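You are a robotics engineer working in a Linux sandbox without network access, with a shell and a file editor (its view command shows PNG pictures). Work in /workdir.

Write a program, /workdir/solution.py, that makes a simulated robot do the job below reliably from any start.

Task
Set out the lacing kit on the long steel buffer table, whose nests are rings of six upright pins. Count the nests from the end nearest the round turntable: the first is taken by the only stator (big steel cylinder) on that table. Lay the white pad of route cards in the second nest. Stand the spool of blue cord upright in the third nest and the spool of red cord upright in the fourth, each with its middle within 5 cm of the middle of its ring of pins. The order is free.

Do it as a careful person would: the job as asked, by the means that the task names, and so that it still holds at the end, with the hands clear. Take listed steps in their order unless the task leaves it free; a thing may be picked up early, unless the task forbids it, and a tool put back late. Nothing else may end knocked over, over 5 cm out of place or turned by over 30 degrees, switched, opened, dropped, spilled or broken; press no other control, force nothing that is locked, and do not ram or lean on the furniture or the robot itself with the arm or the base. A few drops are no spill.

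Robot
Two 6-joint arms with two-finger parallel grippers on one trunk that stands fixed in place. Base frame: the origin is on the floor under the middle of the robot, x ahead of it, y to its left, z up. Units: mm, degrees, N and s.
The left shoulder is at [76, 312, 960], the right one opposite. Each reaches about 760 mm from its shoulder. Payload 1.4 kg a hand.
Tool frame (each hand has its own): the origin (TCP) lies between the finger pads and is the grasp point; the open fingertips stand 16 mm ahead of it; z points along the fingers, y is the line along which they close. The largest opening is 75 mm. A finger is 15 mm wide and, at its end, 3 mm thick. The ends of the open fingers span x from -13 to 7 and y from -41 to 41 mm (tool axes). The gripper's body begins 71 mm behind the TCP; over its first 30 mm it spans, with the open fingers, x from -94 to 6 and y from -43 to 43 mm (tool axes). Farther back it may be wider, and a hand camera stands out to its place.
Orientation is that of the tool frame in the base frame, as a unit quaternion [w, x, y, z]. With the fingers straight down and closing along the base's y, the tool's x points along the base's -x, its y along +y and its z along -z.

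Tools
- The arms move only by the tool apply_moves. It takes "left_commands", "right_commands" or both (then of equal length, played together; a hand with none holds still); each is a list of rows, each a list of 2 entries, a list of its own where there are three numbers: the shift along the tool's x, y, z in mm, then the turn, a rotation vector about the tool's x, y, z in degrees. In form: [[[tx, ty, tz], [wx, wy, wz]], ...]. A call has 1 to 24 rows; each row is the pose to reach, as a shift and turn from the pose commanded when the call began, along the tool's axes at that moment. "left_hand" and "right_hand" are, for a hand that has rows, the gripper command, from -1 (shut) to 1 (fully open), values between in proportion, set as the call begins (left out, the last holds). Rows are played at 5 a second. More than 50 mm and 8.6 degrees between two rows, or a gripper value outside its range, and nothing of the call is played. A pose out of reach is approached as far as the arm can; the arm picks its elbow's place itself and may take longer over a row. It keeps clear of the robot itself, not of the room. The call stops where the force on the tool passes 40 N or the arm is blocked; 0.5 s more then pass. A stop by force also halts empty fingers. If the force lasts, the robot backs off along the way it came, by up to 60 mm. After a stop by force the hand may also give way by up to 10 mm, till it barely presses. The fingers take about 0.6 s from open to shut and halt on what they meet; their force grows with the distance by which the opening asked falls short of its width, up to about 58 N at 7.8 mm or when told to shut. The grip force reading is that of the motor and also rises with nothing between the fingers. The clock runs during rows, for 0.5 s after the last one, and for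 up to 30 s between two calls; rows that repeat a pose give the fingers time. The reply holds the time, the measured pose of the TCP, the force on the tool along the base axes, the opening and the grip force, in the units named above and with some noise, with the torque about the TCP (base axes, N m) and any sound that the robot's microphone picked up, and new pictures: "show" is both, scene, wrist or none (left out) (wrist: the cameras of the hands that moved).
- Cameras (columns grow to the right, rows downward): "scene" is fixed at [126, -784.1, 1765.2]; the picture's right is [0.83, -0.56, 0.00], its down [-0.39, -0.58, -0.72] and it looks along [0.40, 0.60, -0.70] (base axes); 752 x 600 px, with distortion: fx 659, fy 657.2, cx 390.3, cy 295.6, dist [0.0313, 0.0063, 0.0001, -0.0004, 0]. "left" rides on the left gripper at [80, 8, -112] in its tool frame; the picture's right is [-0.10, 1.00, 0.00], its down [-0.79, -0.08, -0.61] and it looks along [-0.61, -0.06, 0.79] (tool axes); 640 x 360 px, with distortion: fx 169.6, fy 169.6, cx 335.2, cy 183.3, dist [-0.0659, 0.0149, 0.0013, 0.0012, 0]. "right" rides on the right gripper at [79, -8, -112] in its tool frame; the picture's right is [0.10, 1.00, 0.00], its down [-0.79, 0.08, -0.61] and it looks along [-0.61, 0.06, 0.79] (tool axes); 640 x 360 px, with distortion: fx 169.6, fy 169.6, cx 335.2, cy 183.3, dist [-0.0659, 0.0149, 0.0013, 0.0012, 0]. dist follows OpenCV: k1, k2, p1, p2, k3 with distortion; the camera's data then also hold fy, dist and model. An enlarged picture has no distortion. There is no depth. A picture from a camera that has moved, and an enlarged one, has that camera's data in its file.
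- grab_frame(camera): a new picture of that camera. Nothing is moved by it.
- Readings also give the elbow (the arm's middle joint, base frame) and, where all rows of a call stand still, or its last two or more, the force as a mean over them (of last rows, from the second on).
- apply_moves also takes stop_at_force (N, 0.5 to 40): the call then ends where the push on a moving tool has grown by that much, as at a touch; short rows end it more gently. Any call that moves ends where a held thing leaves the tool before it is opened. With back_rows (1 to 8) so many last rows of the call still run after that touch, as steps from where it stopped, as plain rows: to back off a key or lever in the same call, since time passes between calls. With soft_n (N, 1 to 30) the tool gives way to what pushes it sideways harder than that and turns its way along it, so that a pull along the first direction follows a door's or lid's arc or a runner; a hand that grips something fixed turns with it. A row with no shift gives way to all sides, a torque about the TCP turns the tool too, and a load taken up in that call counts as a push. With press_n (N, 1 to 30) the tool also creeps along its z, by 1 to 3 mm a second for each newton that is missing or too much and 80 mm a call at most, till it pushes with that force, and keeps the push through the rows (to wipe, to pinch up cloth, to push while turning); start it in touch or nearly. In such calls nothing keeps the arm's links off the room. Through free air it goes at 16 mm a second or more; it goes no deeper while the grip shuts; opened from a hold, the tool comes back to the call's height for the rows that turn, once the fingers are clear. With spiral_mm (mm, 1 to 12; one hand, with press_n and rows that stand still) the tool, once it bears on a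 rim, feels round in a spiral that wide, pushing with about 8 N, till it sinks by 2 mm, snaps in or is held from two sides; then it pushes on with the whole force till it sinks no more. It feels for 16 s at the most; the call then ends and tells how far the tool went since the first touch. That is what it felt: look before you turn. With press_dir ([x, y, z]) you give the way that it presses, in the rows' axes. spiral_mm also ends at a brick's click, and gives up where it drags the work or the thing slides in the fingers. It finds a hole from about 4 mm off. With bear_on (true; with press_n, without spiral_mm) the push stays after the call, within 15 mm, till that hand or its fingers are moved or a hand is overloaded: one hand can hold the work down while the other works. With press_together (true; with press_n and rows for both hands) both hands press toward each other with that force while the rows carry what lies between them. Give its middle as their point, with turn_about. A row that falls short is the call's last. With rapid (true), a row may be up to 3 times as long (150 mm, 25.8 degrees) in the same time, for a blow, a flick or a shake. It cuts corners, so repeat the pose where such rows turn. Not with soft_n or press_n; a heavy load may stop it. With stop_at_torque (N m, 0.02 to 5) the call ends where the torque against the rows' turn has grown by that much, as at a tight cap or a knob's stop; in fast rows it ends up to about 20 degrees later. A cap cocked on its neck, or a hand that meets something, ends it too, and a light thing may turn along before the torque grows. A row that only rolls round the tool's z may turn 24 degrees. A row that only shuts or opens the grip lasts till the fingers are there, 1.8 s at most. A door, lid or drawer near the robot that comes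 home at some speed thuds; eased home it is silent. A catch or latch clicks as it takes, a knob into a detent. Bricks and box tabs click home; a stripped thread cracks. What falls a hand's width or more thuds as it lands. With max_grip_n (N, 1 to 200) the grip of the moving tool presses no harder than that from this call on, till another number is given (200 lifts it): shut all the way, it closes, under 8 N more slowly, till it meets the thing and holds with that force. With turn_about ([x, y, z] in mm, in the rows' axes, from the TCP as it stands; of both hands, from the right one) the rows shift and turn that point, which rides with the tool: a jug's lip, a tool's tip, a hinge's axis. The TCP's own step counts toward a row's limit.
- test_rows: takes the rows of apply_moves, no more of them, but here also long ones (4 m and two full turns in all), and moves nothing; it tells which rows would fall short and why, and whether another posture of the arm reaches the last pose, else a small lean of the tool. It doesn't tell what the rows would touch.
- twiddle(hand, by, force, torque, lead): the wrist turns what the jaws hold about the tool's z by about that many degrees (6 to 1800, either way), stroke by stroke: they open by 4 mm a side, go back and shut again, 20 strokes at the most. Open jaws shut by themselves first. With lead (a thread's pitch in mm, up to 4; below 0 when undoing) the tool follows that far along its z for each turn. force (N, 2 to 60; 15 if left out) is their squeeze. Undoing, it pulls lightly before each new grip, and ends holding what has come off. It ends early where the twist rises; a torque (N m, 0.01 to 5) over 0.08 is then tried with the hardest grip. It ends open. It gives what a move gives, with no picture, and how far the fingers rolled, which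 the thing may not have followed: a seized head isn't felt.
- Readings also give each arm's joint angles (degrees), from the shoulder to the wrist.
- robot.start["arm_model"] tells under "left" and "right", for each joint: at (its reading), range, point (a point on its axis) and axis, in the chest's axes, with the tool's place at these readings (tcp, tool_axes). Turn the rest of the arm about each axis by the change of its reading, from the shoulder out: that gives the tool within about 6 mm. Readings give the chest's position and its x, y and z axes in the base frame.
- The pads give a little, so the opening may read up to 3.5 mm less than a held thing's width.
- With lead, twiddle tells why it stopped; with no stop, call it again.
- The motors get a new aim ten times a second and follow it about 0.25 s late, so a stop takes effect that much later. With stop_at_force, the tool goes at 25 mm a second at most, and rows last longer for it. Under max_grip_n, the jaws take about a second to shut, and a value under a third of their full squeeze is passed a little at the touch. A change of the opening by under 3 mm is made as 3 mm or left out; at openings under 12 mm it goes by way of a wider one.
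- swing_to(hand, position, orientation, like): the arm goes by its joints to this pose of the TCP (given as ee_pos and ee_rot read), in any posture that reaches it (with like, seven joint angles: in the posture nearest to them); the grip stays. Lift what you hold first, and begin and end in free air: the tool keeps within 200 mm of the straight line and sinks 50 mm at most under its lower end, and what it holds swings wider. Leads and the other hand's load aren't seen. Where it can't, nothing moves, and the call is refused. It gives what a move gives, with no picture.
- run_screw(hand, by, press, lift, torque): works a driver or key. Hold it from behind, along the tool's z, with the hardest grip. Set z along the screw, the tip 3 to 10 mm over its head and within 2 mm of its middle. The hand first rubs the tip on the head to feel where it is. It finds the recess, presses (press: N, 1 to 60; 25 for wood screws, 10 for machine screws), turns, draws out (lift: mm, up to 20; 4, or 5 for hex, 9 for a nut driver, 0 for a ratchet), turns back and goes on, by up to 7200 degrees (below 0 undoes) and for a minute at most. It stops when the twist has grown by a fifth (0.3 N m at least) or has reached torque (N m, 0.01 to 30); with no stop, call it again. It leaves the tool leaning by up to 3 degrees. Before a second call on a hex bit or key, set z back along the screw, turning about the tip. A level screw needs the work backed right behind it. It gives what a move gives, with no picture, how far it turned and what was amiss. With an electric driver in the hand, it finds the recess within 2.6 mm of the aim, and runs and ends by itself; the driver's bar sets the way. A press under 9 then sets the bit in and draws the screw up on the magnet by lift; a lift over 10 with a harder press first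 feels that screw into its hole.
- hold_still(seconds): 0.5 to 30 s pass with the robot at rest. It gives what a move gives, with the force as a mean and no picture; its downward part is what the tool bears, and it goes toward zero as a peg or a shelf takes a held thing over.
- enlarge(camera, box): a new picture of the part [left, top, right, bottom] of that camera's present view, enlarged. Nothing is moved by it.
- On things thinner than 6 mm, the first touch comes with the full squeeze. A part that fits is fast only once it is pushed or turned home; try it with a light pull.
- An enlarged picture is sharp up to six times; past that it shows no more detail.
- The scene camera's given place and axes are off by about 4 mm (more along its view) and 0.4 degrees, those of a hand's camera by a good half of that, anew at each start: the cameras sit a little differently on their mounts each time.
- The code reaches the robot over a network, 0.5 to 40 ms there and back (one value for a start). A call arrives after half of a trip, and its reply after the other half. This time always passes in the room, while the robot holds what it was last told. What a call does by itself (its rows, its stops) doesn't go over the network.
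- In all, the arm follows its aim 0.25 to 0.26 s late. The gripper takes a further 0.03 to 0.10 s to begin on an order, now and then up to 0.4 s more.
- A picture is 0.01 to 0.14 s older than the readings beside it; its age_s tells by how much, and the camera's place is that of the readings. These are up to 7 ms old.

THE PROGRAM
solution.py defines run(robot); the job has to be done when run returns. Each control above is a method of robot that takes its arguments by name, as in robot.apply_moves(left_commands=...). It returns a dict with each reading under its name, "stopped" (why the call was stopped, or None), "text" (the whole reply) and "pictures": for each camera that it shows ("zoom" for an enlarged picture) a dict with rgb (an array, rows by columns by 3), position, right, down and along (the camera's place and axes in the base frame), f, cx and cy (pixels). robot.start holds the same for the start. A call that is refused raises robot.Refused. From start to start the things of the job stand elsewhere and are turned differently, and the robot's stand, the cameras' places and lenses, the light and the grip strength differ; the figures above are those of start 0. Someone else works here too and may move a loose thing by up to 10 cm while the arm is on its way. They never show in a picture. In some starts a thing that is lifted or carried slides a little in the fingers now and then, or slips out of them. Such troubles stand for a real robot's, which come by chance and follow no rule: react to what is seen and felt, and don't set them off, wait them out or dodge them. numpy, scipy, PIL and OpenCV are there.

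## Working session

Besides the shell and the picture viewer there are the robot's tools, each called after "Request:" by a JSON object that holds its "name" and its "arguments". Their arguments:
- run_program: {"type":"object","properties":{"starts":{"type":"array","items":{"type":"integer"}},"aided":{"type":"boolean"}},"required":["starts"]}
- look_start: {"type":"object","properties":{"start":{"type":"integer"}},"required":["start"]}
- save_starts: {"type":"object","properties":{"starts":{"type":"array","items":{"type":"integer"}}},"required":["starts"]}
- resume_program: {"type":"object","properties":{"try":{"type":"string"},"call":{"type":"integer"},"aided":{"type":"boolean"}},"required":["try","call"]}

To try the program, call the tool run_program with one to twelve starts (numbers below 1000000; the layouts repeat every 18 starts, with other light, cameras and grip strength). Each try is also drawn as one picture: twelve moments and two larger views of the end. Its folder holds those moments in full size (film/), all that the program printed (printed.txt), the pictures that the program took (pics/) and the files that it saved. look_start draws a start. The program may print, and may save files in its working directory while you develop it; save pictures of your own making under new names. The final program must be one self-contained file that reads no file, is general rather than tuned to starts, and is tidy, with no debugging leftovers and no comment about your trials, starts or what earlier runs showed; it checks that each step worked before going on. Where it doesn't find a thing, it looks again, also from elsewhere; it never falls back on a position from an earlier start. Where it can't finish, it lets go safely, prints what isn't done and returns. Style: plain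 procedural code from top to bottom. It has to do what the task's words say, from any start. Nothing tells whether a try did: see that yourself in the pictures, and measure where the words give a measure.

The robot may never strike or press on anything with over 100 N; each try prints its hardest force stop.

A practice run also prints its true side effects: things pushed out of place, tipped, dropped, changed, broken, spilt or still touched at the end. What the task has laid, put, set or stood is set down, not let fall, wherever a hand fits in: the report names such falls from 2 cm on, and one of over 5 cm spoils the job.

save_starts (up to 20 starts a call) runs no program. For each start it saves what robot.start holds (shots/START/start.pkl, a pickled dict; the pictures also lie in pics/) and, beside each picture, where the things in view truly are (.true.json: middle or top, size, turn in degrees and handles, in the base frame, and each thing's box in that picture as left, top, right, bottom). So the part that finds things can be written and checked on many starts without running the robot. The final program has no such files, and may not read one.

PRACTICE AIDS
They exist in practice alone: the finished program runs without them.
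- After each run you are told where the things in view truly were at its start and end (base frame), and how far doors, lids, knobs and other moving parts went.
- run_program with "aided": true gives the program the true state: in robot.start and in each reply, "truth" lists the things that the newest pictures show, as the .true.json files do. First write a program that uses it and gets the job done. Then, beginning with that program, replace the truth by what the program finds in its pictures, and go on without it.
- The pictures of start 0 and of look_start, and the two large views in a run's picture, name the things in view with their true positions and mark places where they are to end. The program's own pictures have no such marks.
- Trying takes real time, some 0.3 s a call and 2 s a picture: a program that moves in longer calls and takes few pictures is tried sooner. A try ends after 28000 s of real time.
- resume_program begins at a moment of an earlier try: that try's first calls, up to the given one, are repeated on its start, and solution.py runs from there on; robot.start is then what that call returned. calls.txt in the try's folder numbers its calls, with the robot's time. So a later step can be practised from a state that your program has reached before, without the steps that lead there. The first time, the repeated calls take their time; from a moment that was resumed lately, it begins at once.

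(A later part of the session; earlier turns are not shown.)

```bash
cd /workdir; cat src/b_arm.py
```

```text
# ---------------------------------------------------------------- The arms' reach and room

def arm_base(hand):
    return np.array([60.0, 300.0 * SIDE[hand], 960.0])


def arm_posture(hand, T):
    """For tool poses T: the six joint angles, and the places of the shoulder, the elbow and the two wrist joints."""
    wrist = T[..., :3, 3] + T[..., :3, :3] @ WRIST
    out = unit((wrist - arm_base(hand)) * [1, 1, 0])
    side = np.cross(UP, out)
    aside = np.arcsin(np.clip(dot(T[..., :3, 2], side), -1, 1))
    link = unit(T[..., :3, 2] - np.sin(aside) * side)
    shoulder, knuckle = arm_base(hand) + 20 * out, wrist - WRIST_LINK * link
    span = knuckle - shoulder
    bend = np.arccos(np.clip((dot(span, span) - UPPER_ARM ** 2 - FOREARM ** 2) / (2 * UPPER_ARM * FOREARM), -1, 1))
    lean = np.arctan2(dot(span, out), dot(span, UP))
    lean -= np.arctan2(FOREARM * np.sin(bend), UPPER_ARM + FOREARM * np.cos(bend))
    elbow = shoulder + UPPER_ARM * (np.sin(lean) * out + np.cos(lean) * UP)
    bend += np.radians(FOREARM_SET)
    nod = (np.arctan2(dot(link, out), dot(link, UP)) - lean - bend + np.pi) % (2 * np.pi) - np.pi
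    axis = np.cross(side, link)
    roll = np.arctan2(-dot(T[..., :3, 1], axis), dot(T[..., :3, 0], axis))
    angles = np.concatenate([np.arctan2(out[..., 1:2], out[..., :1]), lean, bend, nod, aside, roll], -1)
    return np.degrees(angles), (shoulder, elbow, knuckle, wrist)


def gripper_balls(hand, opening):
    """The gripper with its camera, as rows of x, y, z and radius in the tool frame; the camera comes first."""
    balls = [[83, 8 * SIDE[hand], -116, 22], [45, 4 * SIDE[hand], -130, 14], [10, 0, -130, 14]]
    balls += [[-44, 0, z, 34] for z in (-110, -140)]
    balls += [[x, y, -86, 19] for x in (-78, -44, -10) for y in (-27, 0, 27)]
    for z, width, count in ((13, 13, 2), (2, 21, 2), (-12, 31, 2), (-28, 43, 3), (-46, 60, 3), (-62, 95, 4)):
        radius = 2 + 0.16 * (16 - z)
        for x in np.linspace(5 - radius, 5 - width + radius, count):
            balls += [[x, sign * (opening / 2 + radius), z, radius + 1] for sign in (-1, 1)]
    return np.array(balls, float)


def thing_balls(name, T):
    """A spool or the pad at the pose T, as rows of x, y, z and radius."""
    if name == "pad":
        centres, radius = np.vstack([0.93 * pad_rim(6)[0], grid([-35, 0, 35], [-20, 20], [0])]), 9
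    else:
        centres, radius = np.vstack([circle(24, z, 8) for z in (10, 39, 68)]), 13
    return np.column_stack([carry(T, centres), np.full(len(centres), radius)])


def column(place, radius, height):
    """An upright cylinder that stands at this place: x, y, radius, bottom and top."""
    return [place[0], place[1], radius, place[2], place[2] + height]


def fixtures(table):
    """What stands on the table and isn't to be moved, and the robot's stand, as upright cylinders."""
    parts = [(nest(1), STATOR_RADIUS, STATOR_BODY), (nest(1), 103, STATOR_TOP), ([-88, 20, 0], 40, 310)]
    parts += [(foot, 7, PIN_HEIGHT) for foot in pins(range(1, 6))]
    parts += [(foot, 10.5, 18) for foot in pins(range(2, 5))]
    parts += [(nest(number) + [113, 128, 0], 24, 85) for number in range(1, 6)]
    parts += [(nest(5), 140, SPOOL_HEIGHT)]
    stand = [column([-60, y, 0], 190, 915) for y in (-300, 0, 300)] + [column([60, y, 0], 50, 1000) for y in (-300, 300)]
    return [column(carry(table, place), radius, height) for place, radius, height in parts] + stand


def obstacles(cell, but=None):
    """The fixtures and the loose things, but for one, as upright cylinders."""
    found = fixtures(cell.table)
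    if cell.things["pad"] is None:
        found.append(column(carry(cell.table, STATOR_TOP * UP), STATOR_RADIUS + 60, 10))
    for name, T in cell.things.items():
        if T is None or name == but:
            continue
        if name != "pad" and tilt_of(T) < 10:
            found.append(column(T[:3, 3], SPOOL_RADIUS, SPOOL_HEIGHT))
        else:
            found += [column(ball[:3] - ball[3] * UP, ball[3] + 3, 2 * ball[3]) for ball in thing_balls(name, T)]
    return found


def arm_columns(hand, T):
    _, (shoulder, elbow, knuckle, wrist) = arm_posture(hand, T)
    gripper = carry(T, [[-44, 0, -90], [-10, 0, -30], [50, 0, -116]])
    return [column(place - 60 * UP, 60, 120) for place in (shoulder, elbow, (elbow + knuckle) / 2, knuckle, wrist, *gripper)]


def corner(a, b):
    return np.hypot(np.maximum(a, 0), np.maximum(b, 0)) + np.minimum(np.maximum(a, b), 0)


def gaps(table, cylinders, points):
    """How far each point is from the table, from what lies behind it, and from the cylinders."""
    x, _, z = np.moveaxis(local(table, points), -1, 0)
    gap = np.minimum(corner(-TABLE_HALF - x, z), 175 - x).astype(np.float32)
    x, y, z = np.moveaxis(points, -1, 0).astype(np.float32)
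    low, high = y.min() - 100, y.max() + 100
    for cx, cy, radius, bottom, top in np.array(cylinders, np.float32):
        if low - radius < cy < high + radius:
            gap = np.minimum(gap, corner(np.hypot(x - cx, y - cy) - radius, np.maximum(z - top, bottom - z)))
    return gap


def as_read(arm, T):
    """What the arm's readings are when its tool truly is at the poses T."""
    return shifted(T, -arm.offset) @ pose(arm.twist.T)


def ease(arm, balls, table, cylinders, T):
    """How much room the arm has at the tool poses T, in mm; a joint near its limit counts as little room."""
    angles, joints = arm_posture(arm.hand, as_read(arm, T))
    slack = np.minimum(angles - JOINT_LOW, JOINT_HIGH - angles).min(-1)
    room = np.array(3 * slack - np.maximum(size(joints[2] - joints[0]) - UPPER_ARM - FOREARM, 0))
    reached = room > 0
    if reached.any():
        shoulder, elbow, knuckle, wrist = (joint[reached][:, None] for joint in joints)
        centres = carry(T[reached], balls[None, :, :3])
        links = elbow + np.linspace(0, 1, 5)[:, None] * (knuckle - elbow)
        free = gaps(table, cylinders, np.hstack([centres, links, wrist])) - np.r_[balls[:, 3], [45] * 6]
        offsets, upper = centres - shoulder, elbow - shoulder
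        own = size(offsets - upper * np.clip(dot(offsets, upper) / UPPER_ARM ** 2, 0, 1)) - balls[:, 3] - 35
        room[reached] = np.minimum(room[reached], np.minimum(free.min(1), own.min(1)))
    return room


def route_costs(start, vias, goal, room_at, count):
    """For routes by way of these poses: their length, weighted by how tight they are, and their least room."""
    ends = np.broadcast_to(np.array([start, goal]), (len(vias), 2, 4, 4))
    stops = np.concatenate([ends[:, :1], vias, ends[:, 1:]], 1)
    steps = difference(stops[:, :-1], stops[:, 1:])
    lengths = np.hypot(size(steps[..., :3]), 3 * size(steps[..., 3:]))
    room = room_at(between(stops[:, :-1], stops[:, 1:], count))
    tightness = (np.maximum(35 - room, 0) / 8) ** 2 + 3 * np.maximum(8 - room, 0)
    return (lengths * (1 + tightness.mean(-1))).sum(1) + 20 * tightness.max((1, 2)), room.min((1, 2))


def plan_route(start, goal, room_at):
    """Poses that lead from start to goal by a short way with room to spare, or None."""
    rng = np.random.default_rng(0)
    at_ends = min(room_at(start), room_at(goal))
    best = between(start, goal, 3)[None, :2]
    for spread in (1, 1, 0.6, 0.6, 0.4, 0.3, 0.2, 0.1, 0):
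        least = route_costs(start, best[:1], goal, room_at, 30)[1][0]
        if least > 30 or spread == 0:
            break
        steps = rng.standard_normal((120, 2, 6)) * spread * [70, 70, 70, 10, 10, 15]
        steps[:len(best)] = 0
        vias = moved(best[np.arange(120) % len(best)], steps)
        best = vias[np.argsort(route_costs(start, vias, goal, room_at, 10)[0])[:5]]
    return [*best[0], goal] if least > min(at_ends - 3, 6) else None


# ---------------------------------------------------------------- Moving and looking

STILL = [[0, 0, 0], [0, 0, 0]]


def other(hand):
    return "left" if hand == "right" else "right"


def note(cell, reply):
    for hand, arm in cell.arms.items():
        w, x, y, z = reply[hand + "_ee_rot"]
        arm.read = pose(Rotation.from_quat([x, y, z, w]).as_matrix(), reply[hand + "_ee_pos"])
        arm.width, arm.squeeze = reply[hand + "_gripper_width"], reply[hand + "_grip_force"]
    return reply


def tool(cell, hand):
    """The tool's true pose: its reading, corrected by what its camera last saw."""
    arm = cell.arms[hand]
    return shifted(arm.read @ pose(arm.twist), arm.offset)


def holding(cell, hand):
    arm = cell.arms[hand]
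    return arm.load is not None and (5 < arm.width < 12 if arm.load == "pad" else 64 < arm.width < 73)


def room_for(cell, hand):
    """A function that tells the room at poses of this hand as it is now. What it holds is to stay over the table."""
    arm = cell.arms[hand]
    balls = gripper_balls(hand, arm.width)
    cylinders = obstacles(cell, arm.load) + arm_columns(other(hand), tool(cell, other(hand)))
    if not arm.load:
        return partial(ease, arm, balls, cell.table, cylinders)

    def room_with_load(T):
        within_edge = (np.linalg.inv(cell.table) @ T @ arm.in_hand)[..., 0, 3] + TABLE_HALF
        room = ease(arm, np.vstack([balls, thing_balls(arm.load, arm.in_hand)]), cell.table, cylinders, T)
        return np.minimum(room, 0.4 * within_edge)
    return room_with_load


def room_around(cell, hand, name, opening):
    """A function that tells the room at poses of this hand round a thing, which itself doesn't count."""
    return partial(ease, cell.arms[hand], gripper_balls(hand, opening), cell.table, obstacles(cell, name))


def follow(cell, hand, stops, pace=35, **options):
    """Leads the tool in straight lines through these poses. False if it was stopped or fell short."""
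    arm = cell.arms[hand]
    stops = [as_read(arm, stop) for stop in stops]
    while stops:
        path = [arm.rest]
        while stops and len(path) <= 24:
            step = difference(path[-1], stops[0])
            count = int(max(size(step[:3]), 5 * size(step[3:])) / pace) + 1
            path += list(between(path[-1], stops[0], count))
            if len(path) <= 25:
                stops.pop(0)
        path = np.array(path[1:25])
        rows = [[T[:3, 3].tolist(), Rotation.from_matrix(T[:3, :3]).as_rotvec(degrees=True).tolist()]
                for T in np.linalg.inv(arm.rest) @ path]
        reply = note(cell, cell.robot.apply_moves(**{hand + "_commands": rows}, **options))
        miss = difference(path[-1], arm.read)
        if reply["stopped"] or size(miss[:3]) > 25 or size(miss[3:]) > 6:
            print(f"The {hand} arm stopped: {reply['stopped'] or 'it fell short'}")
            arm.rest = arm.read
            return False
        arm.rest = moved(path[-1], 0.5 * miss)
        if arm.load and not holding(cell, hand):
            return False
    return True


def settle(cell, hand, goal, tolerance, **options):
    """Brings the tool to the goal within the tolerance along its own axes, as far as the joints' friction lets it."""
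    for _ in range(5):
        if np.all(np.abs(local(goal, tool(cell, hand)[:3, 3])) < tolerance):
            break
        if not follow(cell, hand, [goal], 15, **options):
            return False
    return True


def parking_pose(cell, hand):
    """A roomy pose on the robot's side of the table."""
    rotation = facing(np.arange(20, 51, 10)[:, None] * SIDE[hand], [30, 45])
    poses = pose(rotation, arm_base(hand) + 270 * unit(rotation[..., 2] * [1, 1, 0]) + 170 * UP).reshape(-1, 4, 4)
    return poses[room_for(cell, hand)(poses).argmax()]


def travel(cell, hand, goal):
    """Takes the hand to the goal by a free way, if need be round by the robot's side. False if it doesn't get there."""
    arm, start, room_at = cell.arms[hand], tool(cell, hand), room_for(cell, hand)
    route = plan_route(start, goal, room_at)
    if route is None and not arm.load:
        aside = parking_pose(cell, hand)
        legs = [plan_route(start, aside, room_at), plan_route(aside, goal, room_at)]
        route = legs[0] + legs[1] if all(legs) else None
    if route is None:
        print(f"The {hand} arm has no free way to {goal[:3, 3].round()}")
        return False
    arm.parked = False
    return follow(cell, hand, route, 22 if arm.load else 35)


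def set_opening(cell, hand, opening, force=FULL_GRIP):
    note(cell, cell.robot.apply_moves(**{hand + "_commands": [STILL], hand + "_hand": 2 * opening / FULL_OPENING - 1},
                                      max_grip_n=force))


def park(cell, hand):
    arm = cell.arms[hand]
    arm.parked = arm.parked or travel(cell, hand, parking_pose(cell, hand))
    return arm.parked


def scene_view(cell):
    return as_view(cell.robot.grab_frame(camera="scene")["pictures"]["scene"], cell.scene_camera)


def hand_view(cell, hand):
    """A picture from the hand's camera, fitted to the table, by which the hand's true pose is brought up to
    date. None if the table can't be made out in it."""
    arm = cell.arms[hand]
    picture = note(cell, cell.robot.apply_moves(**{hand + "_commands": [STILL]}, show="wrist"))["pictures"][hand]
    view = as_view(picture, arm.mount)
    grad = grey_gradient(view)
    if arm.width > FULL_OPENING - 1 and not arm.load:
        fingers, support = fit_outline(view, grad, finger_outline, np.eye(4), np.zeros(3),
                                       [0.01, 2, 0.01, 0.01, 0.01, 0.01], [3, 2, 1])
        if support.mean() > 0.65:
            arm.mount_errors.append(fingers[1, 3])
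    mount = shifted(arm.mount, [0, -np.median(arm.mount_errors or [0]), 0])

    T = tool(cell, hand)
    view = as_view(picture, T @ mount)
    balls = gripper_balls(hand, arm.width)[3:]
    if arm.load:
        balls = np.vstack([balls, thing_balls(arm.load, arm.in_hand)])
    fit = partial(fit_table, view, grad * ~hidden_by(view, T, balls)[..., None], cell.table, carry(T, WRIST / 2))
    table = fit([6, 6, 6, 1.5, 1.5, 1.5]) if arm.calibrated else None
    if table is None:
        table = fit([12, 12, 12, 3, 3, 3])
    if table is None:
        print(f"The {hand} camera can't make out the table")
        return None
    T = cell.table @ np.linalg.inv(table) @ T
    arm.twist, arm.offset, arm.calibrated = arm.read[:3, :3].T @ T[:3, :3], T[:3, 3] - arm.read[:3, 3], True
    return as_view(picture, T @ mount)


def in_picture(cameras, points):
    """Which of the points a hand's camera shows past the fingers, from each of these poses."""
    x, y, z = np.moveaxis(local(cameras, points[None]), -1, 0)
    return (np.abs(x) < 1.7 * z) & (y > -z) & (y < np.where(np.abs(x) > 0.8 * z, z, -0.17 * z))


def lookout(cell, hand, place):
    """Takes the hand to a roomy pose from which its camera looks down on all round this place and sees enough
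    pins, and gives the view from there, or None. Each call for the same place looks from somewhere else."""
    if not park(cell, other(hand)):
        return None
    arm = cell.arms[hand]
    offset, pitch, roll, right, down, distance = grid(range(-45, 61, 15), range(5, 50, 10), [-90, -45, 0, 45, 90],
                                                      [-0.9, -0.6, -0.3, 0, 0.3, 0.6, 0.9], [-0.6, -0.45], [250, 300]).T
    rotation = facing(azimuth_of(place - arm_base(hand)) + offset * SIDE[hand], pitch, roll)
    in_tool = carry(arm.mount, distance[:, None] * unit(np.column_stack([right, down, np.ones(len(right))])))
    poses = pose(rotation, place) @ pose(position=-in_tool)
    cameras = poses @ arm.mount
    eyes, feet = cameras[:, :3, 3], pins(range(1, 6)) + 30 * UP
    pins_shown = in_picture(cameras, carry(cell.table, feet)) & in_sight(feet, local(cell.table, eyes)[:, None])
    sight_line = eyes[:, None] + np.linspace(0.1, 0.6, 6)[:, None] * (place - eyes)[:, None]
    room = room_for(cell, hand)(poses)
    merit = (np.minimum(room, 50) + 70 * in_picture(cameras, place + circle(85, 0, 12)).mean(1)
             + 4 * np.minimum(pins_shown.sum(1), 8) + np.minimum(gaps(cell.table, fixtures(cell.table), sight_line).min(1), 30)
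             + 1.5 * np.minimum(np.degrees(np.arcsin((eyes[:, 2] - place[2]) / distance)), 28)
             - 0.05 * distance - 0.05 * np.abs(offset) - 0.05 * np.abs(roll) - 5 * np.abs(right) - 1000 * (room < 25))
    for _ in range(2):
        used = sum(np.exp(-(size(eyes - eye) / 40) ** 2) for eye in arm.lookouts)
        best = (merit - 15 * used).argmax()
        arm.lookouts.append(eyes[best])
        view = hand_view(cell, hand) if room[best] > 10 and travel(cell, hand, poses[best]) else None
        if view is not None:
            return view
    return None
```

```bash
cd /workdir; head -c 29000 src/c_task.py
```

```text
# ---------------------------------------------------------------- Keeping track of the things

def find(view, table, name):
    if name != "pad":
        return find_spool(view, table, name)
    T = find_pad(view, table, np.arange(-110, 111, 6), np.arange(-110, 111, 6), STATOR_TOP)
    return T if T is not None else find_pad(view, table, np.arange(-90, 91, 6), np.arange(-900, -150, 6), 0)


def sight(cell, view, name):
    """Notes where the thing is in this view. If it isn't seen, the arms still keep clear of where it last was."""
    T = None if view is None else find(view, cell.table, name)
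    cell.seen[name] = T is not None
    if T is not None:
        cell.things[name] = T
    return T is not None


def survey(cell):
    """Takes both hands out of the way and looks at all the things with the scene camera."""
    for hand in SIDE:
        park(cell, hand)
    view = scene_view(cell)
    for name in NEST_OF:
        sight(cell, view, name)


def search(cell, name):
    """Looks for a thing with the hands' cameras, nest by nest. False if it isn't seen."""
    looks = {"red": [("right", 3), ("right", 4), ("left", 2)],
             "blue": [("left", 2), ("right", 3), ("right", 2), ("right", 4)],
             "pad": [("left", 1), ("left", 2), ("right", 3)]}[name]
    for hand, number in looks:
        place = carry(cell.table, nest(number) + (STATOR_TOP if number == 1 else 30) * UP)
        if sight(cell, lookout(cell, hand, place), name):
            return True
    print(f"The {NAMES[name]} is nowhere to be seen")
    return False


def in_place(cell, name):
    if not cell.seen[name]:
        return False
    T = cell.things[name]
    off = local(cell.table, T[:3, 3]) - nest(NEST_OF[name])
    return size(off[:2]) < 38 and off[2] < 9 and tilt_of(T) < 5


def take_hold(cell, hand, name, opening, force):
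    """Shuts the fingers on the thing. False, with the fingers open again, if they don't hold it."""
    arm = cell.arms[hand]
    before = arm.width
    arm.load, arm.in_hand = name, np.linalg.inv(tool(cell, hand)) @ cell.things[name]
    set_opening(cell, hand, opening, force)
    if not holding(cell, hand):
        print(f"The {hand} hand shut to {arm.width} mm and doesn't hold the {NAMES[name]}")
        let_go(cell, hand, before)
    return arm.load is not None


def let_go(cell, hand, opening):
    """Opens the fingers. Where the thing is then has to be seen anew."""
    arm = cell.arms[hand]
    if holding(cell, hand):
        cell.things[arm.load] = tool(cell, hand) @ arm.in_hand
    cell.seen[arm.load], arm.load = False, None
    set_opening(cell, hand, opening)


def lower_onto_table(cell, hand, goal):
    """Lowers what the hand holds for the last few millimetres, till it is down."""
    for depth in (3, 5, 7, 9):
        felt = not follow(cell, hand, [shifted(goal, -depth * UP)], 5, stop_at_force=15)
        height = tool(cell, hand)[2, 3] - goal[2, 3]
        if height < (5 if felt else 1):
            break
    return height < 10


# ---------------------------------------------------------------- The spools

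# A spool is held by its top flange. A grip's depth is how far behind the fingertips the flange's middle lies.
PITCHES, DEPTHS = np.arange(10, 86, 5), [28, 20, 14, 9]
CARRY_HEIGHT = TABLE_Z + 150

# The fingers are told to shut only a little further than the flange lets them, so that they can't fling it away.
# In the loose grip a spool swings plumb by its own weight; so one that has fallen over is stood up.
SPOOL_SQUEEZE, FIRM_GRIP, LOOSE_GRIP = 62.0, 20.0, 4.0


def flange_of(spools):
    return carry(spools, (SPOOL_HEIGHT - FLANGE / 2) * UP)


def backed_off(grips, axes, distance, rise=0):
    """Poses on the way in to a spool. The way is nearly square to its axis, so that the fingertips pass its rim."""
    z = grips[..., :3, 2]
    inward, along = unit(z - dot(z, axes) * axes), np.clip(dot(z, axes), -0.5, 0.5)
    return shifted(grips, rise * UP - distance * (along * axes + np.sqrt(1 - along ** 2) * inward))


def raised(grips):
    """Poses in which a spool hangs clear of the pins; the tool is pitched up a little, for the sake of its reach."""
    z = grips[..., :3, 2]
    pitch = np.minimum(np.degrees(np.arcsin(-z[..., 2])) - 10, 40)
    return pose(facing(azimuth_of(z), pitch), grips[..., :3, 3] * [1, 1, 0] + CARRY_HEIGHT * UP)


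def best_grips(cell, hand, colour, spools, depths):
    """For a spool at each of these poses and for each pitch of the tool: how good the best grip is, and that grip."""
    offset, side, depth = grid(range(-84, 85, 7), [1, -1], depths).T
    flanges = flange_of(spools)[:, None, None]
    z = facing(azimuth_of(flanges - arm_base(hand)) + offset, PITCHES[:, None])[..., 2]
    axes = np.broadcast_to(spools[:, None, None, :3, 2], z.shape)
    y = side[:, None] * unit(np.cross(axes, z))
    x = np.cross(y, z)
    grips = pose(np.stack([x, y, z], -1), flanges + 0.35 * depth[:, None] * x + (depth[:, None] - 16) * z)

    clear_of_palm = dot(axes, z) < np.where(dot(axes, x) < 0, 0.72, 0.15)
    room_at, room = room_around(cell, hand, colour, FULL_OPENING), np.zeros(z.shape[:-1])
    some = clear_of_palm[..., 0] & (x[..., 2] < 0.15)
    room[some] = room_at(grips[some])
    some = room > 0
    if some.any():
        near, axes = grips[some], axes[some]
        way_in = [backed_off(near, axes, 25), backed_off(near, axes, 55), backed_off(near, axes, 70, 45)]
        way_up = [shifted(near, 30 * UP), *np.moveaxis(between(shifted(near, 30 * UP), raised(near), 2), 1, 0)]
        room[some] = np.minimum(room[some], room_at(np.stack(way_in + way_up)).min(0))
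    merit = np.minimum(room, 22) - 0.04 * np.abs(offset) - 0.12 * np.abs(PITCHES[:, None] - 48) - 200 / depth + 7
    merit[room < 1] = -np.inf
    return merit.max(-1), np.take_along_axis(grips, merit.argmax(-1)[..., None, None, None], 2)[:, :, 0]


def free_spots(cell, colour, spots):
    """Poses of a spool that stands clear of all else at those of the spots, given in the table's frame."""
    feet = carry(cell.table, spots)
    free = gaps(shifted(cell.table, -100 * UP), obstacles(cell, colour), feet + 10 * UP) > SPOOL_RADIUS + 14
    return pose(position=feet[free])


def best_pair(hand, spools, takes, spots, stands, worth):
    """The best way for this hand from one of the spool's poses to one of the spots, each of which has its worth."""
    take_merit, stand_merit = takes[0].max(0), np.minimum(stands[0], worth)[:, None]
    tilt = np.abs(PITCHES[:, None] - PITCHES) if len(spools) == 1 else 0
    merit = np.minimum(take_merit[:, None], stand_merit) + 0.1 * stand_merit - 0.3 * tilt
    spot, hold, stance = np.unravel_index(merit.argmax(), merit.shape)
    end = takes[0][:, hold].argmax()
    return SimpleNamespace(merit=merit.max(), hand=hand, spool=spools[end], grip=takes[1][end, hold],
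                           foot=spots[spot, :3, 3], stance=stands[1][spot, stance])


def plan_spool(cell, colour):
    """Which hand takes the spool and how, and where and how it sets it down: in its nest or, where that can't
    be done well in one go, at a spot from which it can be taken on. None if there is no way."""
    spool, middle = cell.things[colour], nest(NEST_OF[colour])
    spools = np.array([T for T in (spool, other_end(spool)) if tilt_of(T) < 135])
    goals = free_spots(cell, colour, middle + np.vstack([[0, 0, 0], circle(12, 0, 6), circle(24, 0, 8)]))
    if len(goals) == 0:
        return None
    off_middle = 0.25 * size(goals[:, :3, 3] - carry(cell.table, middle))[:, None]
    takes = {hand: best_grips(cell, hand, colour, spools, DEPTHS) for hand in SIDE}
    ends = {hand: best_grips(cell, hand, colour, goals, DEPTHS[:1]) for hand in SIDE}
    plans = [best_pair(hand, spools, takes[hand], goals, (ends[hand][0] - off_middle, ends[hand][1]), np.inf)
             for hand in SIDE]
    between_arms = local(cell.table, [0, 0, 0])[1] + np.arange(-130, 131, 20)
    spots = free_spots(cell, colour, grid(np.arange(-80, 61, 20), between_arms, [0]))
    if max(plan.merit for plan in plans) < 12 and len(spots):
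        stops = {hand: best_grips(cell, hand, colour, spots, DEPTHS[:1]) for hand in SIDE}
        onward = np.max([np.minimum(stops[hand][0].max(1), ends[hand][0].max()) for hand in SIDE], 0)[:, None]
        for hand in SIDE:
            plans.append(best_pair(hand, spools, takes[hand], spots, stops[hand], onward))
            plans[-1].merit -= 7
    plan = max(plans, key=lambda plan: plan.merit)
    return plan if np.isfinite(plan.merit) else None


def grip_as_seen(cell, colour, plan):
    """The planned grip on the spool where it is now seen. None if that is far from where it was."""
    if not sight(cell, hand_view(cell, plan.hand), colour):
        return None
    seen = cell.things[colour]
    if seen[:3, 2] @ plan.spool[:3, 2] < 0:
        seen = cell.things[colour] = other_end(seen)
    step = np.r_[flange_of(seen) - flange_of(plan.spool), swing(plan.spool[:3, 2], seen[:3, 2])]
    return nudged(plan.grip, step, flange_of(plan.spool)) if size(step[:3]) < 14 and size(step[3:]) < 8 else None


def close_in(cell, colour, plan):
    """Brings the open fingers round the spool, looking at each step. False if that fails or the spool has moved."""
    hand, axis = plan.hand, plan.spool[:3, 2]
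    for back in (55, 25, 0):
        grip = grip_as_seen(cell, colour, plan)
        if grip is None:
            print(f"The {NAMES[colour]} isn't where it was")
            return False
        aside = grip[:3, 1] * dot(grip[:3, 1], grip[:3, 3] - tool(cell, hand)[:3, 3])
        lined_up = back > 0 or settle(cell, hand, shifted(tool(cell, hand), aside), [99, 0.8, 99])
        goal = backed_off(grip, axis, back)
        if not (lined_up and follow(cell, hand, [goal], 15)
                and settle(cell, hand, goal, [5, 1.2, 5] if back else [4, 3, 3])):
            return False
    return True


def hang(cell, hand):
    """Lets the held spool swing plumb in a loose grip, and grips it firmly again."""
    arm = cell.arms[hand]
    set_opening(cell, hand, SPOOL_SQUEEZE, LOOSE_GRIP)
    cell.robot.hold_still(seconds=1)
    set_opening(cell, hand, SPOOL_SQUEEZE, FIRM_GRIP)
    T = tool(cell, hand) @ arm.in_hand
    arm.in_hand = np.linalg.inv(tool(cell, hand)) @ nudged(T, np.r_[0, 0, 0, swing(T[:3, 2], UP)], flange_of(T))


def take_spool(cell, colour, plan):
    """Grips the spool and lifts it; the hand draws back if it gets no hold."""
    hand, axis, fallen = plan.hand, plan.spool[:3, 2], tilt_of(plan.spool) > 10
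    outside = backed_off(plan.grip, axis, 70, 45)
    set_opening(cell, hand, FULL_OPENING)
    if not travel(cell, hand, outside):
        return
    if close_in(cell, colour, plan) and take_hold(cell, hand, colour, SPOOL_SQUEEZE, LOOSE_GRIP if fallen else FIRM_GRIP):
        T = tool(cell, hand)
        follow(cell, hand, [shifted(T, 30 * UP), raised(T)], 12)
        if fallen and holding(cell, hand):
            hang(cell, hand)
    elif size(tool(cell, hand)[:3, 3] - outside[:3, 3]) > 20:
        follow(cell, hand, [backed_off(plan.grip, axis, 55), outside], 15)


def check_spool(cell, hand):
    """Looks how the spool sits in the hand. False if it isn't there."""
    arm = cell.arms[hand]
    view = hand_view(cell, hand)
    if view is not None:
        T, axle = tool(cell, hand) @ arm.in_hand, tool(cell, hand)[:3, 1]
        fit = partial(fit_spool, view, grey_gradient(view), cord_colour(view, arm.load))
        fits = [fit(nudged(T, np.r_[0, 0, 0, angle * axle], flange_of(T)), flange_of(T), [5, 5, 5, 6, 6, 6])
                for angle in (0, -15, 15, -30, 30)]
        T, score = max(fits, key=lambda fit: fit[1])
        if score > 1:
            arm.in_hand = np.linalg.inv(tool(cell, hand)) @ T
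    return holding(cell, hand)


def standing_pose(cell, hand, plan):
    """The tool pose, turned about as planned, that stands the held spool on the table as upright as room allows."""
    in_hand = cell.arms[hand].in_hand
    righting = swing((plan.stance @ in_hand)[:3, 2], UP)
    poses = pose(turn(np.linspace(1, 0, 6)[:, None] * righting) @ plan.stance[:3, :3])
    spools = poses @ in_hand
    poses[:, :3, 3] = plan.foot - spools[:, :3, 3] + SPOOL_RADIUS * np.sin(np.radians(tilt_of(spools)))[:, None] * UP
    room = room_around(cell, hand, cell.arms[hand].load, FULL_OPENING)(poses)
    return poses[(np.minimum(room, 10) - 0.4 * tilt_of(spools) - 30 * (room < 2)).argmax()]


def stand_spool(cell, colour, plan):
    """Carries the held spool to its place, stands it there and draws the hand back."""
    hand, arm = plan.hand, cell.arms[plan.hand]
    if not (travel(cell, hand, raised(plan.stance)) and check_spool(cell, hand)
            and follow(cell, hand, [shifted(standing_pose(cell, hand, plan), rise * UP) for rise in (35, 18)], 20)):
        return
    if tilt_of(tool(cell, hand) @ arm.in_hand) > 15:
        hang(cell, hand)
    if check_spool(cell, hand) and lower_onto_table(cell, hand, standing_pose(cell, hand, plan)):
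        let_go(cell, hand, FULL_OPENING)
        T = tool(cell, hand)
        follow(cell, hand, [backed_off(T, UP, 55), backed_off(T, UP, 70, 45)], 15)
        sight(cell, hand_view(cell, hand), colour)


def move_spool(cell, colour):
    """Takes the spool to its nest, or a step nearer to it. False if there is no way to do that."""
    for _ in range(4):
        plan = plan_spool(cell, colour)
        if plan is None:
            print(f"There is no way to move the {NAMES[colour]}")
            return False
        hand = plan.hand
        if not cell.arms[hand].calibrated:
            sight(cell, lookout(cell, hand, carry(plan.spool, SPOOL_MIDDLE)), colour)
        elif park(cell, other(hand)):
            print(f"The {hand} hand takes the {NAMES[colour]} from {plan.spool[:2, 3].round()} to {plan.foot[:2].round()}")
            take_spool(cell, colour, plan)
        for _ in range(3):
            if holding(cell, hand):
                stand_spool(cell, colour, plan)
        if cell.arms[hand].load or not cell.seen[colour] or in_place(cell, colour):
            break
    return True


# ---------------------------------------------------------------- The pad

PAD_OPENING, RELEASE_OPENING = 44.0, 32.0


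def along_tool(T, distance):
    return shifted(T, distance * T[..., :3, 2])


def pad_grips(cell, hand):
    """Tool poses that pinch the pad by its faces where it overhangs, best first, and how good each is."""
    P = cell.things["pad"]
    rim, outward = pad_rim(12)
    spots = np.vstack([rim - depth * outward for depth in (10, 16)])
    spot, azimuth, roll = grid(range(len(spots)), range(0, 360, 10), [-90, 90]).T
    grips = pose(facing(azimuth, 0, roll), spots[spot.astype(int)])
    hold = (PAD_HALF - np.abs(carry(grips, [[[0, 0, 14], [-9, 0, 0], [3, 0, 0]]])))[..., :2].min((1, 2))
    good = (hold > 4) & (local(grips, rim[None])[..., 2].min(1) > -46)
    grips, hold = P @ grips[good], hold[good]
    room_at = room_around(cell, hand, "pad", PAD_OPENING)
    room = np.min([room_at(along_tool(grips, -back)) for back in (0, 35, 70)] + [room_at(shifted(grips, 25 * UP))], 0)
    merit = np.minimum(room, 12) + 0.6 * np.minimum(hold, 12) - 0.08 * size(grips[:, :3, 3] - P[:3, 3])
    order = [i for i in np.argsort(-merit) if room[i] > 4]
    return grips[order], merit[order]


def plan_laying(cell, hand, in_hand):
    """How to lay the pad in its nest, and how good that way is. The pad is stood aslant on its far edge; then
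    the opened fingers sink and draw back, so that its near edge slides down the lower one."""
    sides = np.array([[1, 0, 0], [0, 1, 0], [-1, 0, 0], [0, -1, 0]])
    far = sides[(sides @ in_hand[2, :3]).argmax()]
    half = np.abs(far) @ PAD_HALF
    middle = carry(cell.table, nest(NEST_OF["pad"]))
    offset, slant = grid(range(-80, 81, 5), range(35, 71, 5)).T
    azimuth = azimuth_of(middle - arm_base(hand)) + offset
    ahead = turn(azimuth[:, None] * UP)[:, :, 0]
    hinge = middle + (half - 15) * ahead
    rotation = turn(slant[:, None] * np.cross(UP, ahead)) @ turn((azimuth - azimuth_of(far))[:, None] * UP)
    touch = pose(rotation, hinge - rotation @ (half * far - PAD_HALF * UP)) @ np.linalg.inv(in_hand)
    tip = carry(touch, [-np.array([3, np.sign(in_hand[1, 2]) * RELEASE_OPENING / 2, -16])])[:, 0]
    low = shifted(touch, ahead * (dot(hinge - tip, ahead) - 2 * half + 6) + (TABLE_Z + 13 - tip[:, 2:]) * UP)
    out = shifted(low, 3 * UP - 18 * ahead)
    steps = np.stack([shifted(touch, 75 * UP), touch, low, out, shifted(along_tool(out, -30), 50 * UP)], 1)
    room = ease(cell.arms[hand], gripper_balls(hand, RELEASE_OPENING), shifted(cell.table, -20 * UP), obstacles(cell, "pad"),
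                np.concatenate([steps[:, :1], between(steps[:, :-1], steps[:, 1:], 2).reshape(len(steps), -1, 4, 4)], 1))
    merit = np.minimum(room.min(1), 20) - 0.15 * np.abs(slant - 55) - 0.02 * np.abs(offset)
    return steps[merit.argmax()], merit.max()


def plan_pad(cell, hand):
    """The grip with which the pad is best taken and laid, or None."""
    grips, merits = pad_grips(cell, hand)
    layings = np.array([plan_laying(cell, hand, np.linalg.inv(grip) @ cell.things["pad"])[1] for grip in grips[:10]])
    return grips[(merits[:10] + 0.5 * layings - 100 * (layings < 0)).argmax()] if np.any(layings >= 0) else None


def take_pad(cell, hand, grip):
    """Makes sure that the pad still lies where it was seen, pinches it and lifts it."""
    outside, near = along_tool(grip, -75), along_tool(grip, -45)
    set_opening(cell, hand, PAD_OPENING)
    if not travel(cell, hand, shifted(outside, 85 * UP)):
        return
    expected = cell.things["pad"]
    if not sight(cell, hand_view(cell, hand), "pad") or size(cell.things["pad"][:3, 3] - expected[:3, 3]) > 12:
        print("The pad isn't where it was")
        return
    cell.things["pad"] = expected
    if (follow(cell, hand, [outside, near], 20) and settle(cell, hand, near, [3, 4, 5]) and hand_view(cell, hand)
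            and follow(cell, hand, [near, grip], 12) and settle(cell, hand, grip, [2.5, 2, 3])
            and take_hold(cell, hand, "pad", 0, FULL_GRIP)):
        follow(cell, hand, [shifted(grip, 25 * UP)], 10)
    else:
        follow(cell, hand, [outside], 15)


def lay_pad(cell, hand):
    """Carries the held pad to its nest, lays it there and draws the hand back."""
    arm = cell.arms[hand]
    (above, touch, low, out, away), _ = plan_laying(cell, hand, arm.in_hand)
    if not (travel(cell, hand, above) and holding(cell, hand)):
        return False
    hand_view(cell, hand)
    if not (follow(cell, hand, [above, shifted(touch, 15 * UP)], 15) and holding(cell, hand)):
        return False
    hand_view(cell, hand)
    if not (settle(cell, hand, shifted(touch, 12 * UP), [4, 4, 4]) and lower_onto_table(cell, hand, shifted(touch, 2 * UP))):
        return False
    let_go(cell, hand, RELEASE_OPENING)
    follow(cell, hand, [low, out], 8)
    follow(cell, hand, [away], 15)
    sight(cell, hand_view(cell, hand), "pad")
    return True


def move_pad(cell):
    """Takes the pad to its nest. False if there is no way to do that."""
    hand, middle = "left", carry(cell.table, nest(NEST_OF["pad"]))
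    if gaps(shifted(cell.table, -100 * UP), obstacles(cell, "pad"), middle[None] + 10 * UP)[0] < 95:
        print("The pad's nest isn't free")
        return False
    if not cell.arms[hand].calibrated:
        lookout(cell, hand, middle + 30 * UP)
    grip = plan_pad(cell, hand)
    if grip is None:
        print("There is no way to move the pad")
        return False
    print(f"The {hand} hand takes the pad from {cell.things['pad'][:3, 3].round()}")
    take_pad(cell, hand, grip)
    for _ in range(3):
        if holding(cell, hand):
            lay_pad(cell, hand)
    return True


# ---------------------------------------------------------------- The job

def begin(robot):
    """What is known of the robot and the table at the start, or None if the table isn't found."""
    picture = robot.start["pictures"]["scene"]
    for _ in range(4):
        table = find_table(as_view(picture, camera_pose(picture)))
        if table is not None:
            break
        picture = robot.grab_frame(camera="scene")["pictures"]["scene"]
    else:
        return None
    level = pose(turn(azimuth_of(table[:3, 0]) * UP), carry(table, nest(3)) * [1, 1, 0] + TABLE_Z * UP)
    cell = SimpleNamespace(robot=robot, table=level @ pose(position=-nest(3)), arms={},
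                           things=dict.fromkeys(NEST_OF), seen=dict.fromkeys(NEST_OF, False))
    cell.scene_camera = cell.table @ np.linalg.inv(table) @ camera_pose(picture)
    for hand in SIDE:
        cell.arms[hand] = SimpleNamespace(hand=hand, twist=np.eye(3), offset=np.zeros(3), calibrated=False,
                                          mount_errors=[], lookouts=[], load=None, in_hand=None, parked=True)
    note(cell, robot.start)
    for hand, arm in cell.arms.items():
        arm.rest, arm.mount = arm.read, np.linalg.inv(arm.read) @ camera_pose(robot.start["pictures"][hand])
    return cell


def empty_hands(cell):
    """Opens a hand that has lost its load; what a hand still holds is first lowered till it rests on something."""
    for hand, arm in cell.arms.items():
        if holding(cell, hand):
            print(f"The {hand} hand puts the {NAMES[arm.load]} down where it is")
            T = tool(cell, hand)
            balls = thing_balls(arm.load, T @ arm.in_hand)
            follow(cell, hand, [shifted(T, (TABLE_Z - 3 - min(balls[:, 2] - balls[:, 3])) * UP)], 8, stop_at_force=15)
            let_go(cell, hand, FULL_OPENING)
            follow(cell, hand, [shifted(along_tool(tool(cell, hand), -50), 20 * UP)], 15)
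        elif arm.load:
            print(f"The {NAMES[arm.load]} has slipped out of the {hand} hand")
            let_go(cell, hand, FULL_OPENING)


def set_out(cell):
    """Moves the first thing that isn't in its place, again and again, till all are or it has been tried enough."""
    tries_left = dict.fromkeys(NEST_OF, 9)
    while True:
        survey(cell)
        name = next((name for name in NEST_OF if tries_left[name] > 0
                     and not ((cell.seen[name] or search(cell, name)) and in_place(cell, name))), None)
        if name is None:
            return
        went_on = cell.seen[name] and (move_pad(cell) if name == "pad" else move_spool(cell, name))
        tries_left[name] -= 1 if went_on else 4
        empty_hands(cell)


def run(robot):
    cell = begin(robot)
    if cell is None:
        print("Not done: the buffer table wasn't found, and nothing has been moved")
        return
    for _ in range(3):
        try:
            empty_hands(cell)
            set_out(cell)
            for hand in SIDE:
                park(cell, hand)
            break
        except robot.Refused as refusal:
            print(f"A call was refused: {refusal}")
    for name, number in NEST_OF.items():
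        print(f"The {NAMES[name]} is in nest {number}" if in_place(cell, name)
              else f"Not done: the {NAMES[name]} isn't in nest {number}")
```

```bash
cd /workdir; cat src/dbg.py mkres.py off.py t11.py t20.py; ls runs | tail -30
```

```text
np.set_printoptions(suppress=True,precision=1,linewidth=200)
def _wrap(name,show):
    f=globals()[name]
    def g(*a,**k):
        r=f(*a,**k)
        try: print('   .',name,show(r,*a,**k))
        except Exception as e: print('   .',name,'?',e)
        return r
    globals()[name]=g
def _p(T): return None if T is None else f"{T[:3,3]} tilt {tilt_of(T):.0f} yaw {azimuth_of(T[:3,0 if tilt_of(T)<45 else 2]):.0f}"
_wrap('find',lambda r,v,t,n:f"{n} {_p(r)} rel {None if r is None else local(t,r[:3,3])-nest(round(1-local(t,r[:3,3])[1]/305))}")
_wrap('take_hold',lambda r,c,h,n,*_:f"{r} w {c.arms[h].width} f {c.arms[h].squeeze} at {tool(c,h)[:3,3]} inhand {c.arms[h].in_hand[:3,3]}")
_wrap('check_spool',lambda r,c,h:f"{r} flange {carry(c.arms[h].in_hand,76*UP)} {_p(tool(c,h)@c.arms[h].in_hand)}")
_wrap('lower_onto_table',lambda r,c,h,g:f"{r} {tool(c,h)[:3,3]-g[:3,3]}")
_wrap('plan_route',lambda r,s,g,f:None if r is None else f"ends {f(s):.0f} {f(g):.0f} least {route_costs(s,np.array(r[:2])[None],g,f,30)[1][0]:.0f}")
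import pickle
_N=[0]
def _keep(name):
    f=globals()[name]
    def g(c,h):
        r=f(c,h);_N[0]+=1
        if r is not None:
            a=c.arms[h];v=dict(vars(r));v['rgb']=r.rgb.astype(np.uint8)
            pickle.dump(dict(view=v,table=c.table,hand=h,tool=tool(c,h),things=dict(c.things),load=a.load,in_hand=a.in_hand,width=a.width),open(f'view{_N[0]:03d}.pkl','wb'))
        print(f'   . view{_N[0]:03d}',end='')
        return r
    globals()[name]=g
_keep('hand_view')
_wrap('hand_view',lambda r,c,h:f"{h} {r is not None} tool {tool(c,h)[:3,3]} off {c.arms[h].offset} tw {Rotation.from_matrix(c.arms[h].twist).as_rotvec(degrees=True)} w {c.arms[h].width}")

def _g(G,S): 
    L=np.linalg.inv(S)@G;return f"p {np.degrees(np.arcsin(-L[2,2])):.0f} d {16-local(G,carry(S,76*UP))[2]:.0f} toolpitch {np.degrees(np.arcsin(-G[2,2])):.0f} az {azimuth_of(G[:3,2]):.0f}"
def _plan(r): return None if r is None else f"{r.hand} merit {r.merit:.1f} take {_g(r.grip,r.spool)} -> {r.foot[:2]} {_g(r.stance,pose(position=r.foot))}"
_wrap('plan_spool',lambda r,c,n:_plan(r))

_CALLS=[0]
class _R:
    def __init__(s,r): s._r=r;s.start=r.start;s.Refused=r.Refused
    def __getattr__(s,n):
        f=getattr(s._r,n)
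        def g(**k):
            _CALLS[0]+=1;return f(**k)
        return g
def _state(name):
    f=globals()[name]
    def g(c,*a):
        d=dict(vars(c));d['robot']=None
        pickle.dump((d,a),open(f'state{_CALLS[0]:03d}_{name}.pkl','wb'));print(f'   . {name} at call {_CALLS[0]}')
        return f(c,*a)
    globals()[name]=g
for _n in ('move_pad','move_spool','lay_pad','stand_spool'): _state(_n)
_run=run
def run(robot): _run(_R(robot))

import builtins,time
def print(*a,end='\n'):
    with open('log.txt','a') as f: builtins.print(*a,end=end,file=f)
    if not str(a[0]).startswith('   .'): builtins.print(*a,end=end)
import sys,base64,glob
f=glob.glob(f'runs/{sys.argv[1]}/state{int(sys.argv[2]):03d}_*.pkl')[0];print(f)
s=open('src/main.py').read()+open('src/dbg.py').read()+f'''
import base64
def run(robot):
    d,args=pickle.loads(base64.b64decode({base64.b64encode(open(f,'rb').read())!r}))
    cell=SimpleNamespace(**d);cell.robot=_R(robot);_CALLS[0]={int(sys.argv[2])}
    dev(cell,*args)
'''+open(sys.argv[3]).read()
open('solution.py','w').write(s)
exec(open('src/main.py').read())
import devlib as D,time,sys,glob,pickle
from mont import mont
np.set_printoptions(suppress=True,precision=1,linewidth=200)
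_d,_t=D.load(0);MOUNT={}
for h in SIDE:
    w,x,y,z=_d[h+'_ee_rot'];MOUNT[h]=np.linalg.inv(pose(Rotation.from_quat([x,y,z,w]).as_matrix(),_d[h+'_ee_pos']))@camera_pose(_d['pictures'][h])
def truth(s):
    _,t=D.load(s%18);c=D.nest2(t)
    sp=sorted([np.array(o['centre'])-39*UP for o in t if 'spool' in o['name'] and o['centre'][1]>-600],key=lambda c:c[1])
    return pose(position=[c[0],c[1]+305,1000]),dict(red=sp[0],blue=sp[1])
def regview(f,table):
    h='left' if 'left' in f else 'right';p=D.loadpic(f);v=as_view(p,camera_pose(p));T=v.pose@np.linalg.inv(MOUNT[h])
    t=fit_table(v,grey_gradient(v)*~hidden_by(v,T,gripper_balls(h,75)[3:])[...,None],table,carry(T,WRIST/2),[12,12,10,3,3,3])
    return None if t is None else as_view(p,table@np.linalg.inv(t)@v.pose)
def loadview(f):
    d=pickle.load(open(f,'rb'));v=SimpleNamespace(**d['view']);v.rgb=v.rgb.astype(np.float32);return v,SimpleNamespace(**d)
def draw(view,items,k=2,crop=None):
    im=cv2.resize(view.rgb[...,::-1].astype(np.uint8),None,fx=k,fy=k,interpolation=cv2.INTER_CUBIC)
    for T,outline,c in items:
        px=project(view,carry(T,outline(local(T,view.eye))[0]))
        for q in px: cv2.circle(im,tuple(((q+.5)*k-.5).round().astype(int)),1,c,-1)
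    if crop is not None:
        q=(project(view,np.array([crop[0]]))[0]+.5)*k
        im=cv2.getRectSubPix(im,(crop[1]*k,crop[2]*k),(float(q[0]),float(q[1])))
    return im
exec(open('src/main.py').read())
import devlib as D,time,sys
np.set_printoptions(suppress=True,precision=1,linewidth=200)
def _g(G,S): 
    L=np.linalg.inv(S)@G;return f"p{np.degrees(np.arcsin(-L[2,2])):.0f} d{16-local(G,carry(S,76*UP))[2]:.0f} tp{np.degrees(np.arcsin(-G[2,2])):.0f} az{azimuth_of(G[:3,2]):.0f}"
def _plan(r): return None if r is None else f"{r.hand[0]} m{r.merit:.1f} {_g(r.grip,r.spool)} -> {r.foot[:2].round()} {_g(r.stance,pose(position=r.foot))}"
def fake(s):
    d,t=D.load(s);c=D.nest2(t)
    cell=SimpleNamespace(table=pose(position=[c[0],c[1]+305,1000]),arms={},things={},seen=dict.fromkeys(NEST_OF,True))
    for hand in SIDE: cell.arms[hand]=SimpleNamespace(hand=hand,twist=np.eye(3),offset=np.zeros(3),load=None,parked=True)
    note(cell,d)
    sp=sorted([np.array(o['centre']) for o in t if 'spool' in o['name'] and o['centre'][1]>-600],key=lambda c:c[1])
    cell.things={'red':pose(position=sp[0]-39*UP),'blue':pose(position=sp[1]-39*UP),'pad':pose(turn(90*UP),[o for o in t if 'pad' in o['name']][0]['centre'])}
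    return cell
if __name__=='__main__':
  for s in map(int,sys.argv[1:]):
    cell=fake(s);txt=''
    for col in ('red','blue'):
        for k in range(3):
            if in_place(cell,col):break
            t0=time.time();p=plan_spool(cell,col)
            if p is None: txt+=f' {col} NONE';break
            txt+=f"\n   {col} {_plan(p)} {time.time()-t0:.1f}s"
            cell.things[col]=pose(position=p.foot)
    print(s,txt)
exec(open('off.py').read())
import t11
for s,col in ((0,'blue'),(14,'blue'),(4,'red'),(8,'red'),(13,'red'),(13,'blue')):
    cell=t11.fake(s);S=cell.things[col];hand='left' if col=='blue' else 'right'
    ra=room_around(cell,hand,col,75);out=[]
    for d,xo in ((28,9.8),(20,7),(14,5),(9,3),(28,4),(20,3),(14,2),(20,0)):
        g=grid(range(-84,85,3),range(10,70,3));az=azimuth_of(S[:3,3]-arm_base(hand))+g[:,0]
        G=pose(facing(az,g[:,1]),flange_of(S))@pose(position=[xo,0,d-16])
        r=np.min([ra(G)]+[ra(backed_off(G,UP,b)) for b in (10,20,30,40,50,62)]+[ra(backed_off(G,UP,70,45)),ra(shifted(G,30*UP)),ra(raised(G))],0)
        i=r.argmax();out.append(f"d{d}/{xo}: {r[i]:.1f} az{az[i]:.0f} p{g[i,1]:.0f}")
    print(s,col,S[:3,3],' | '.join(out))
009_start5
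010_start5
011_start5
012_start2
012_start5
013_start0
013_start13
013_start14
013_start2
014_start5
015_start5
016_start5
017_start5
018_start5
019_start5
020_start11
020_start14
020_start17
020_start2
020_start5
020_start8
021_start2
022_start2
023_start11
024_start20
024_start23
024_start26
024_start29
024_start32
024_start35
```

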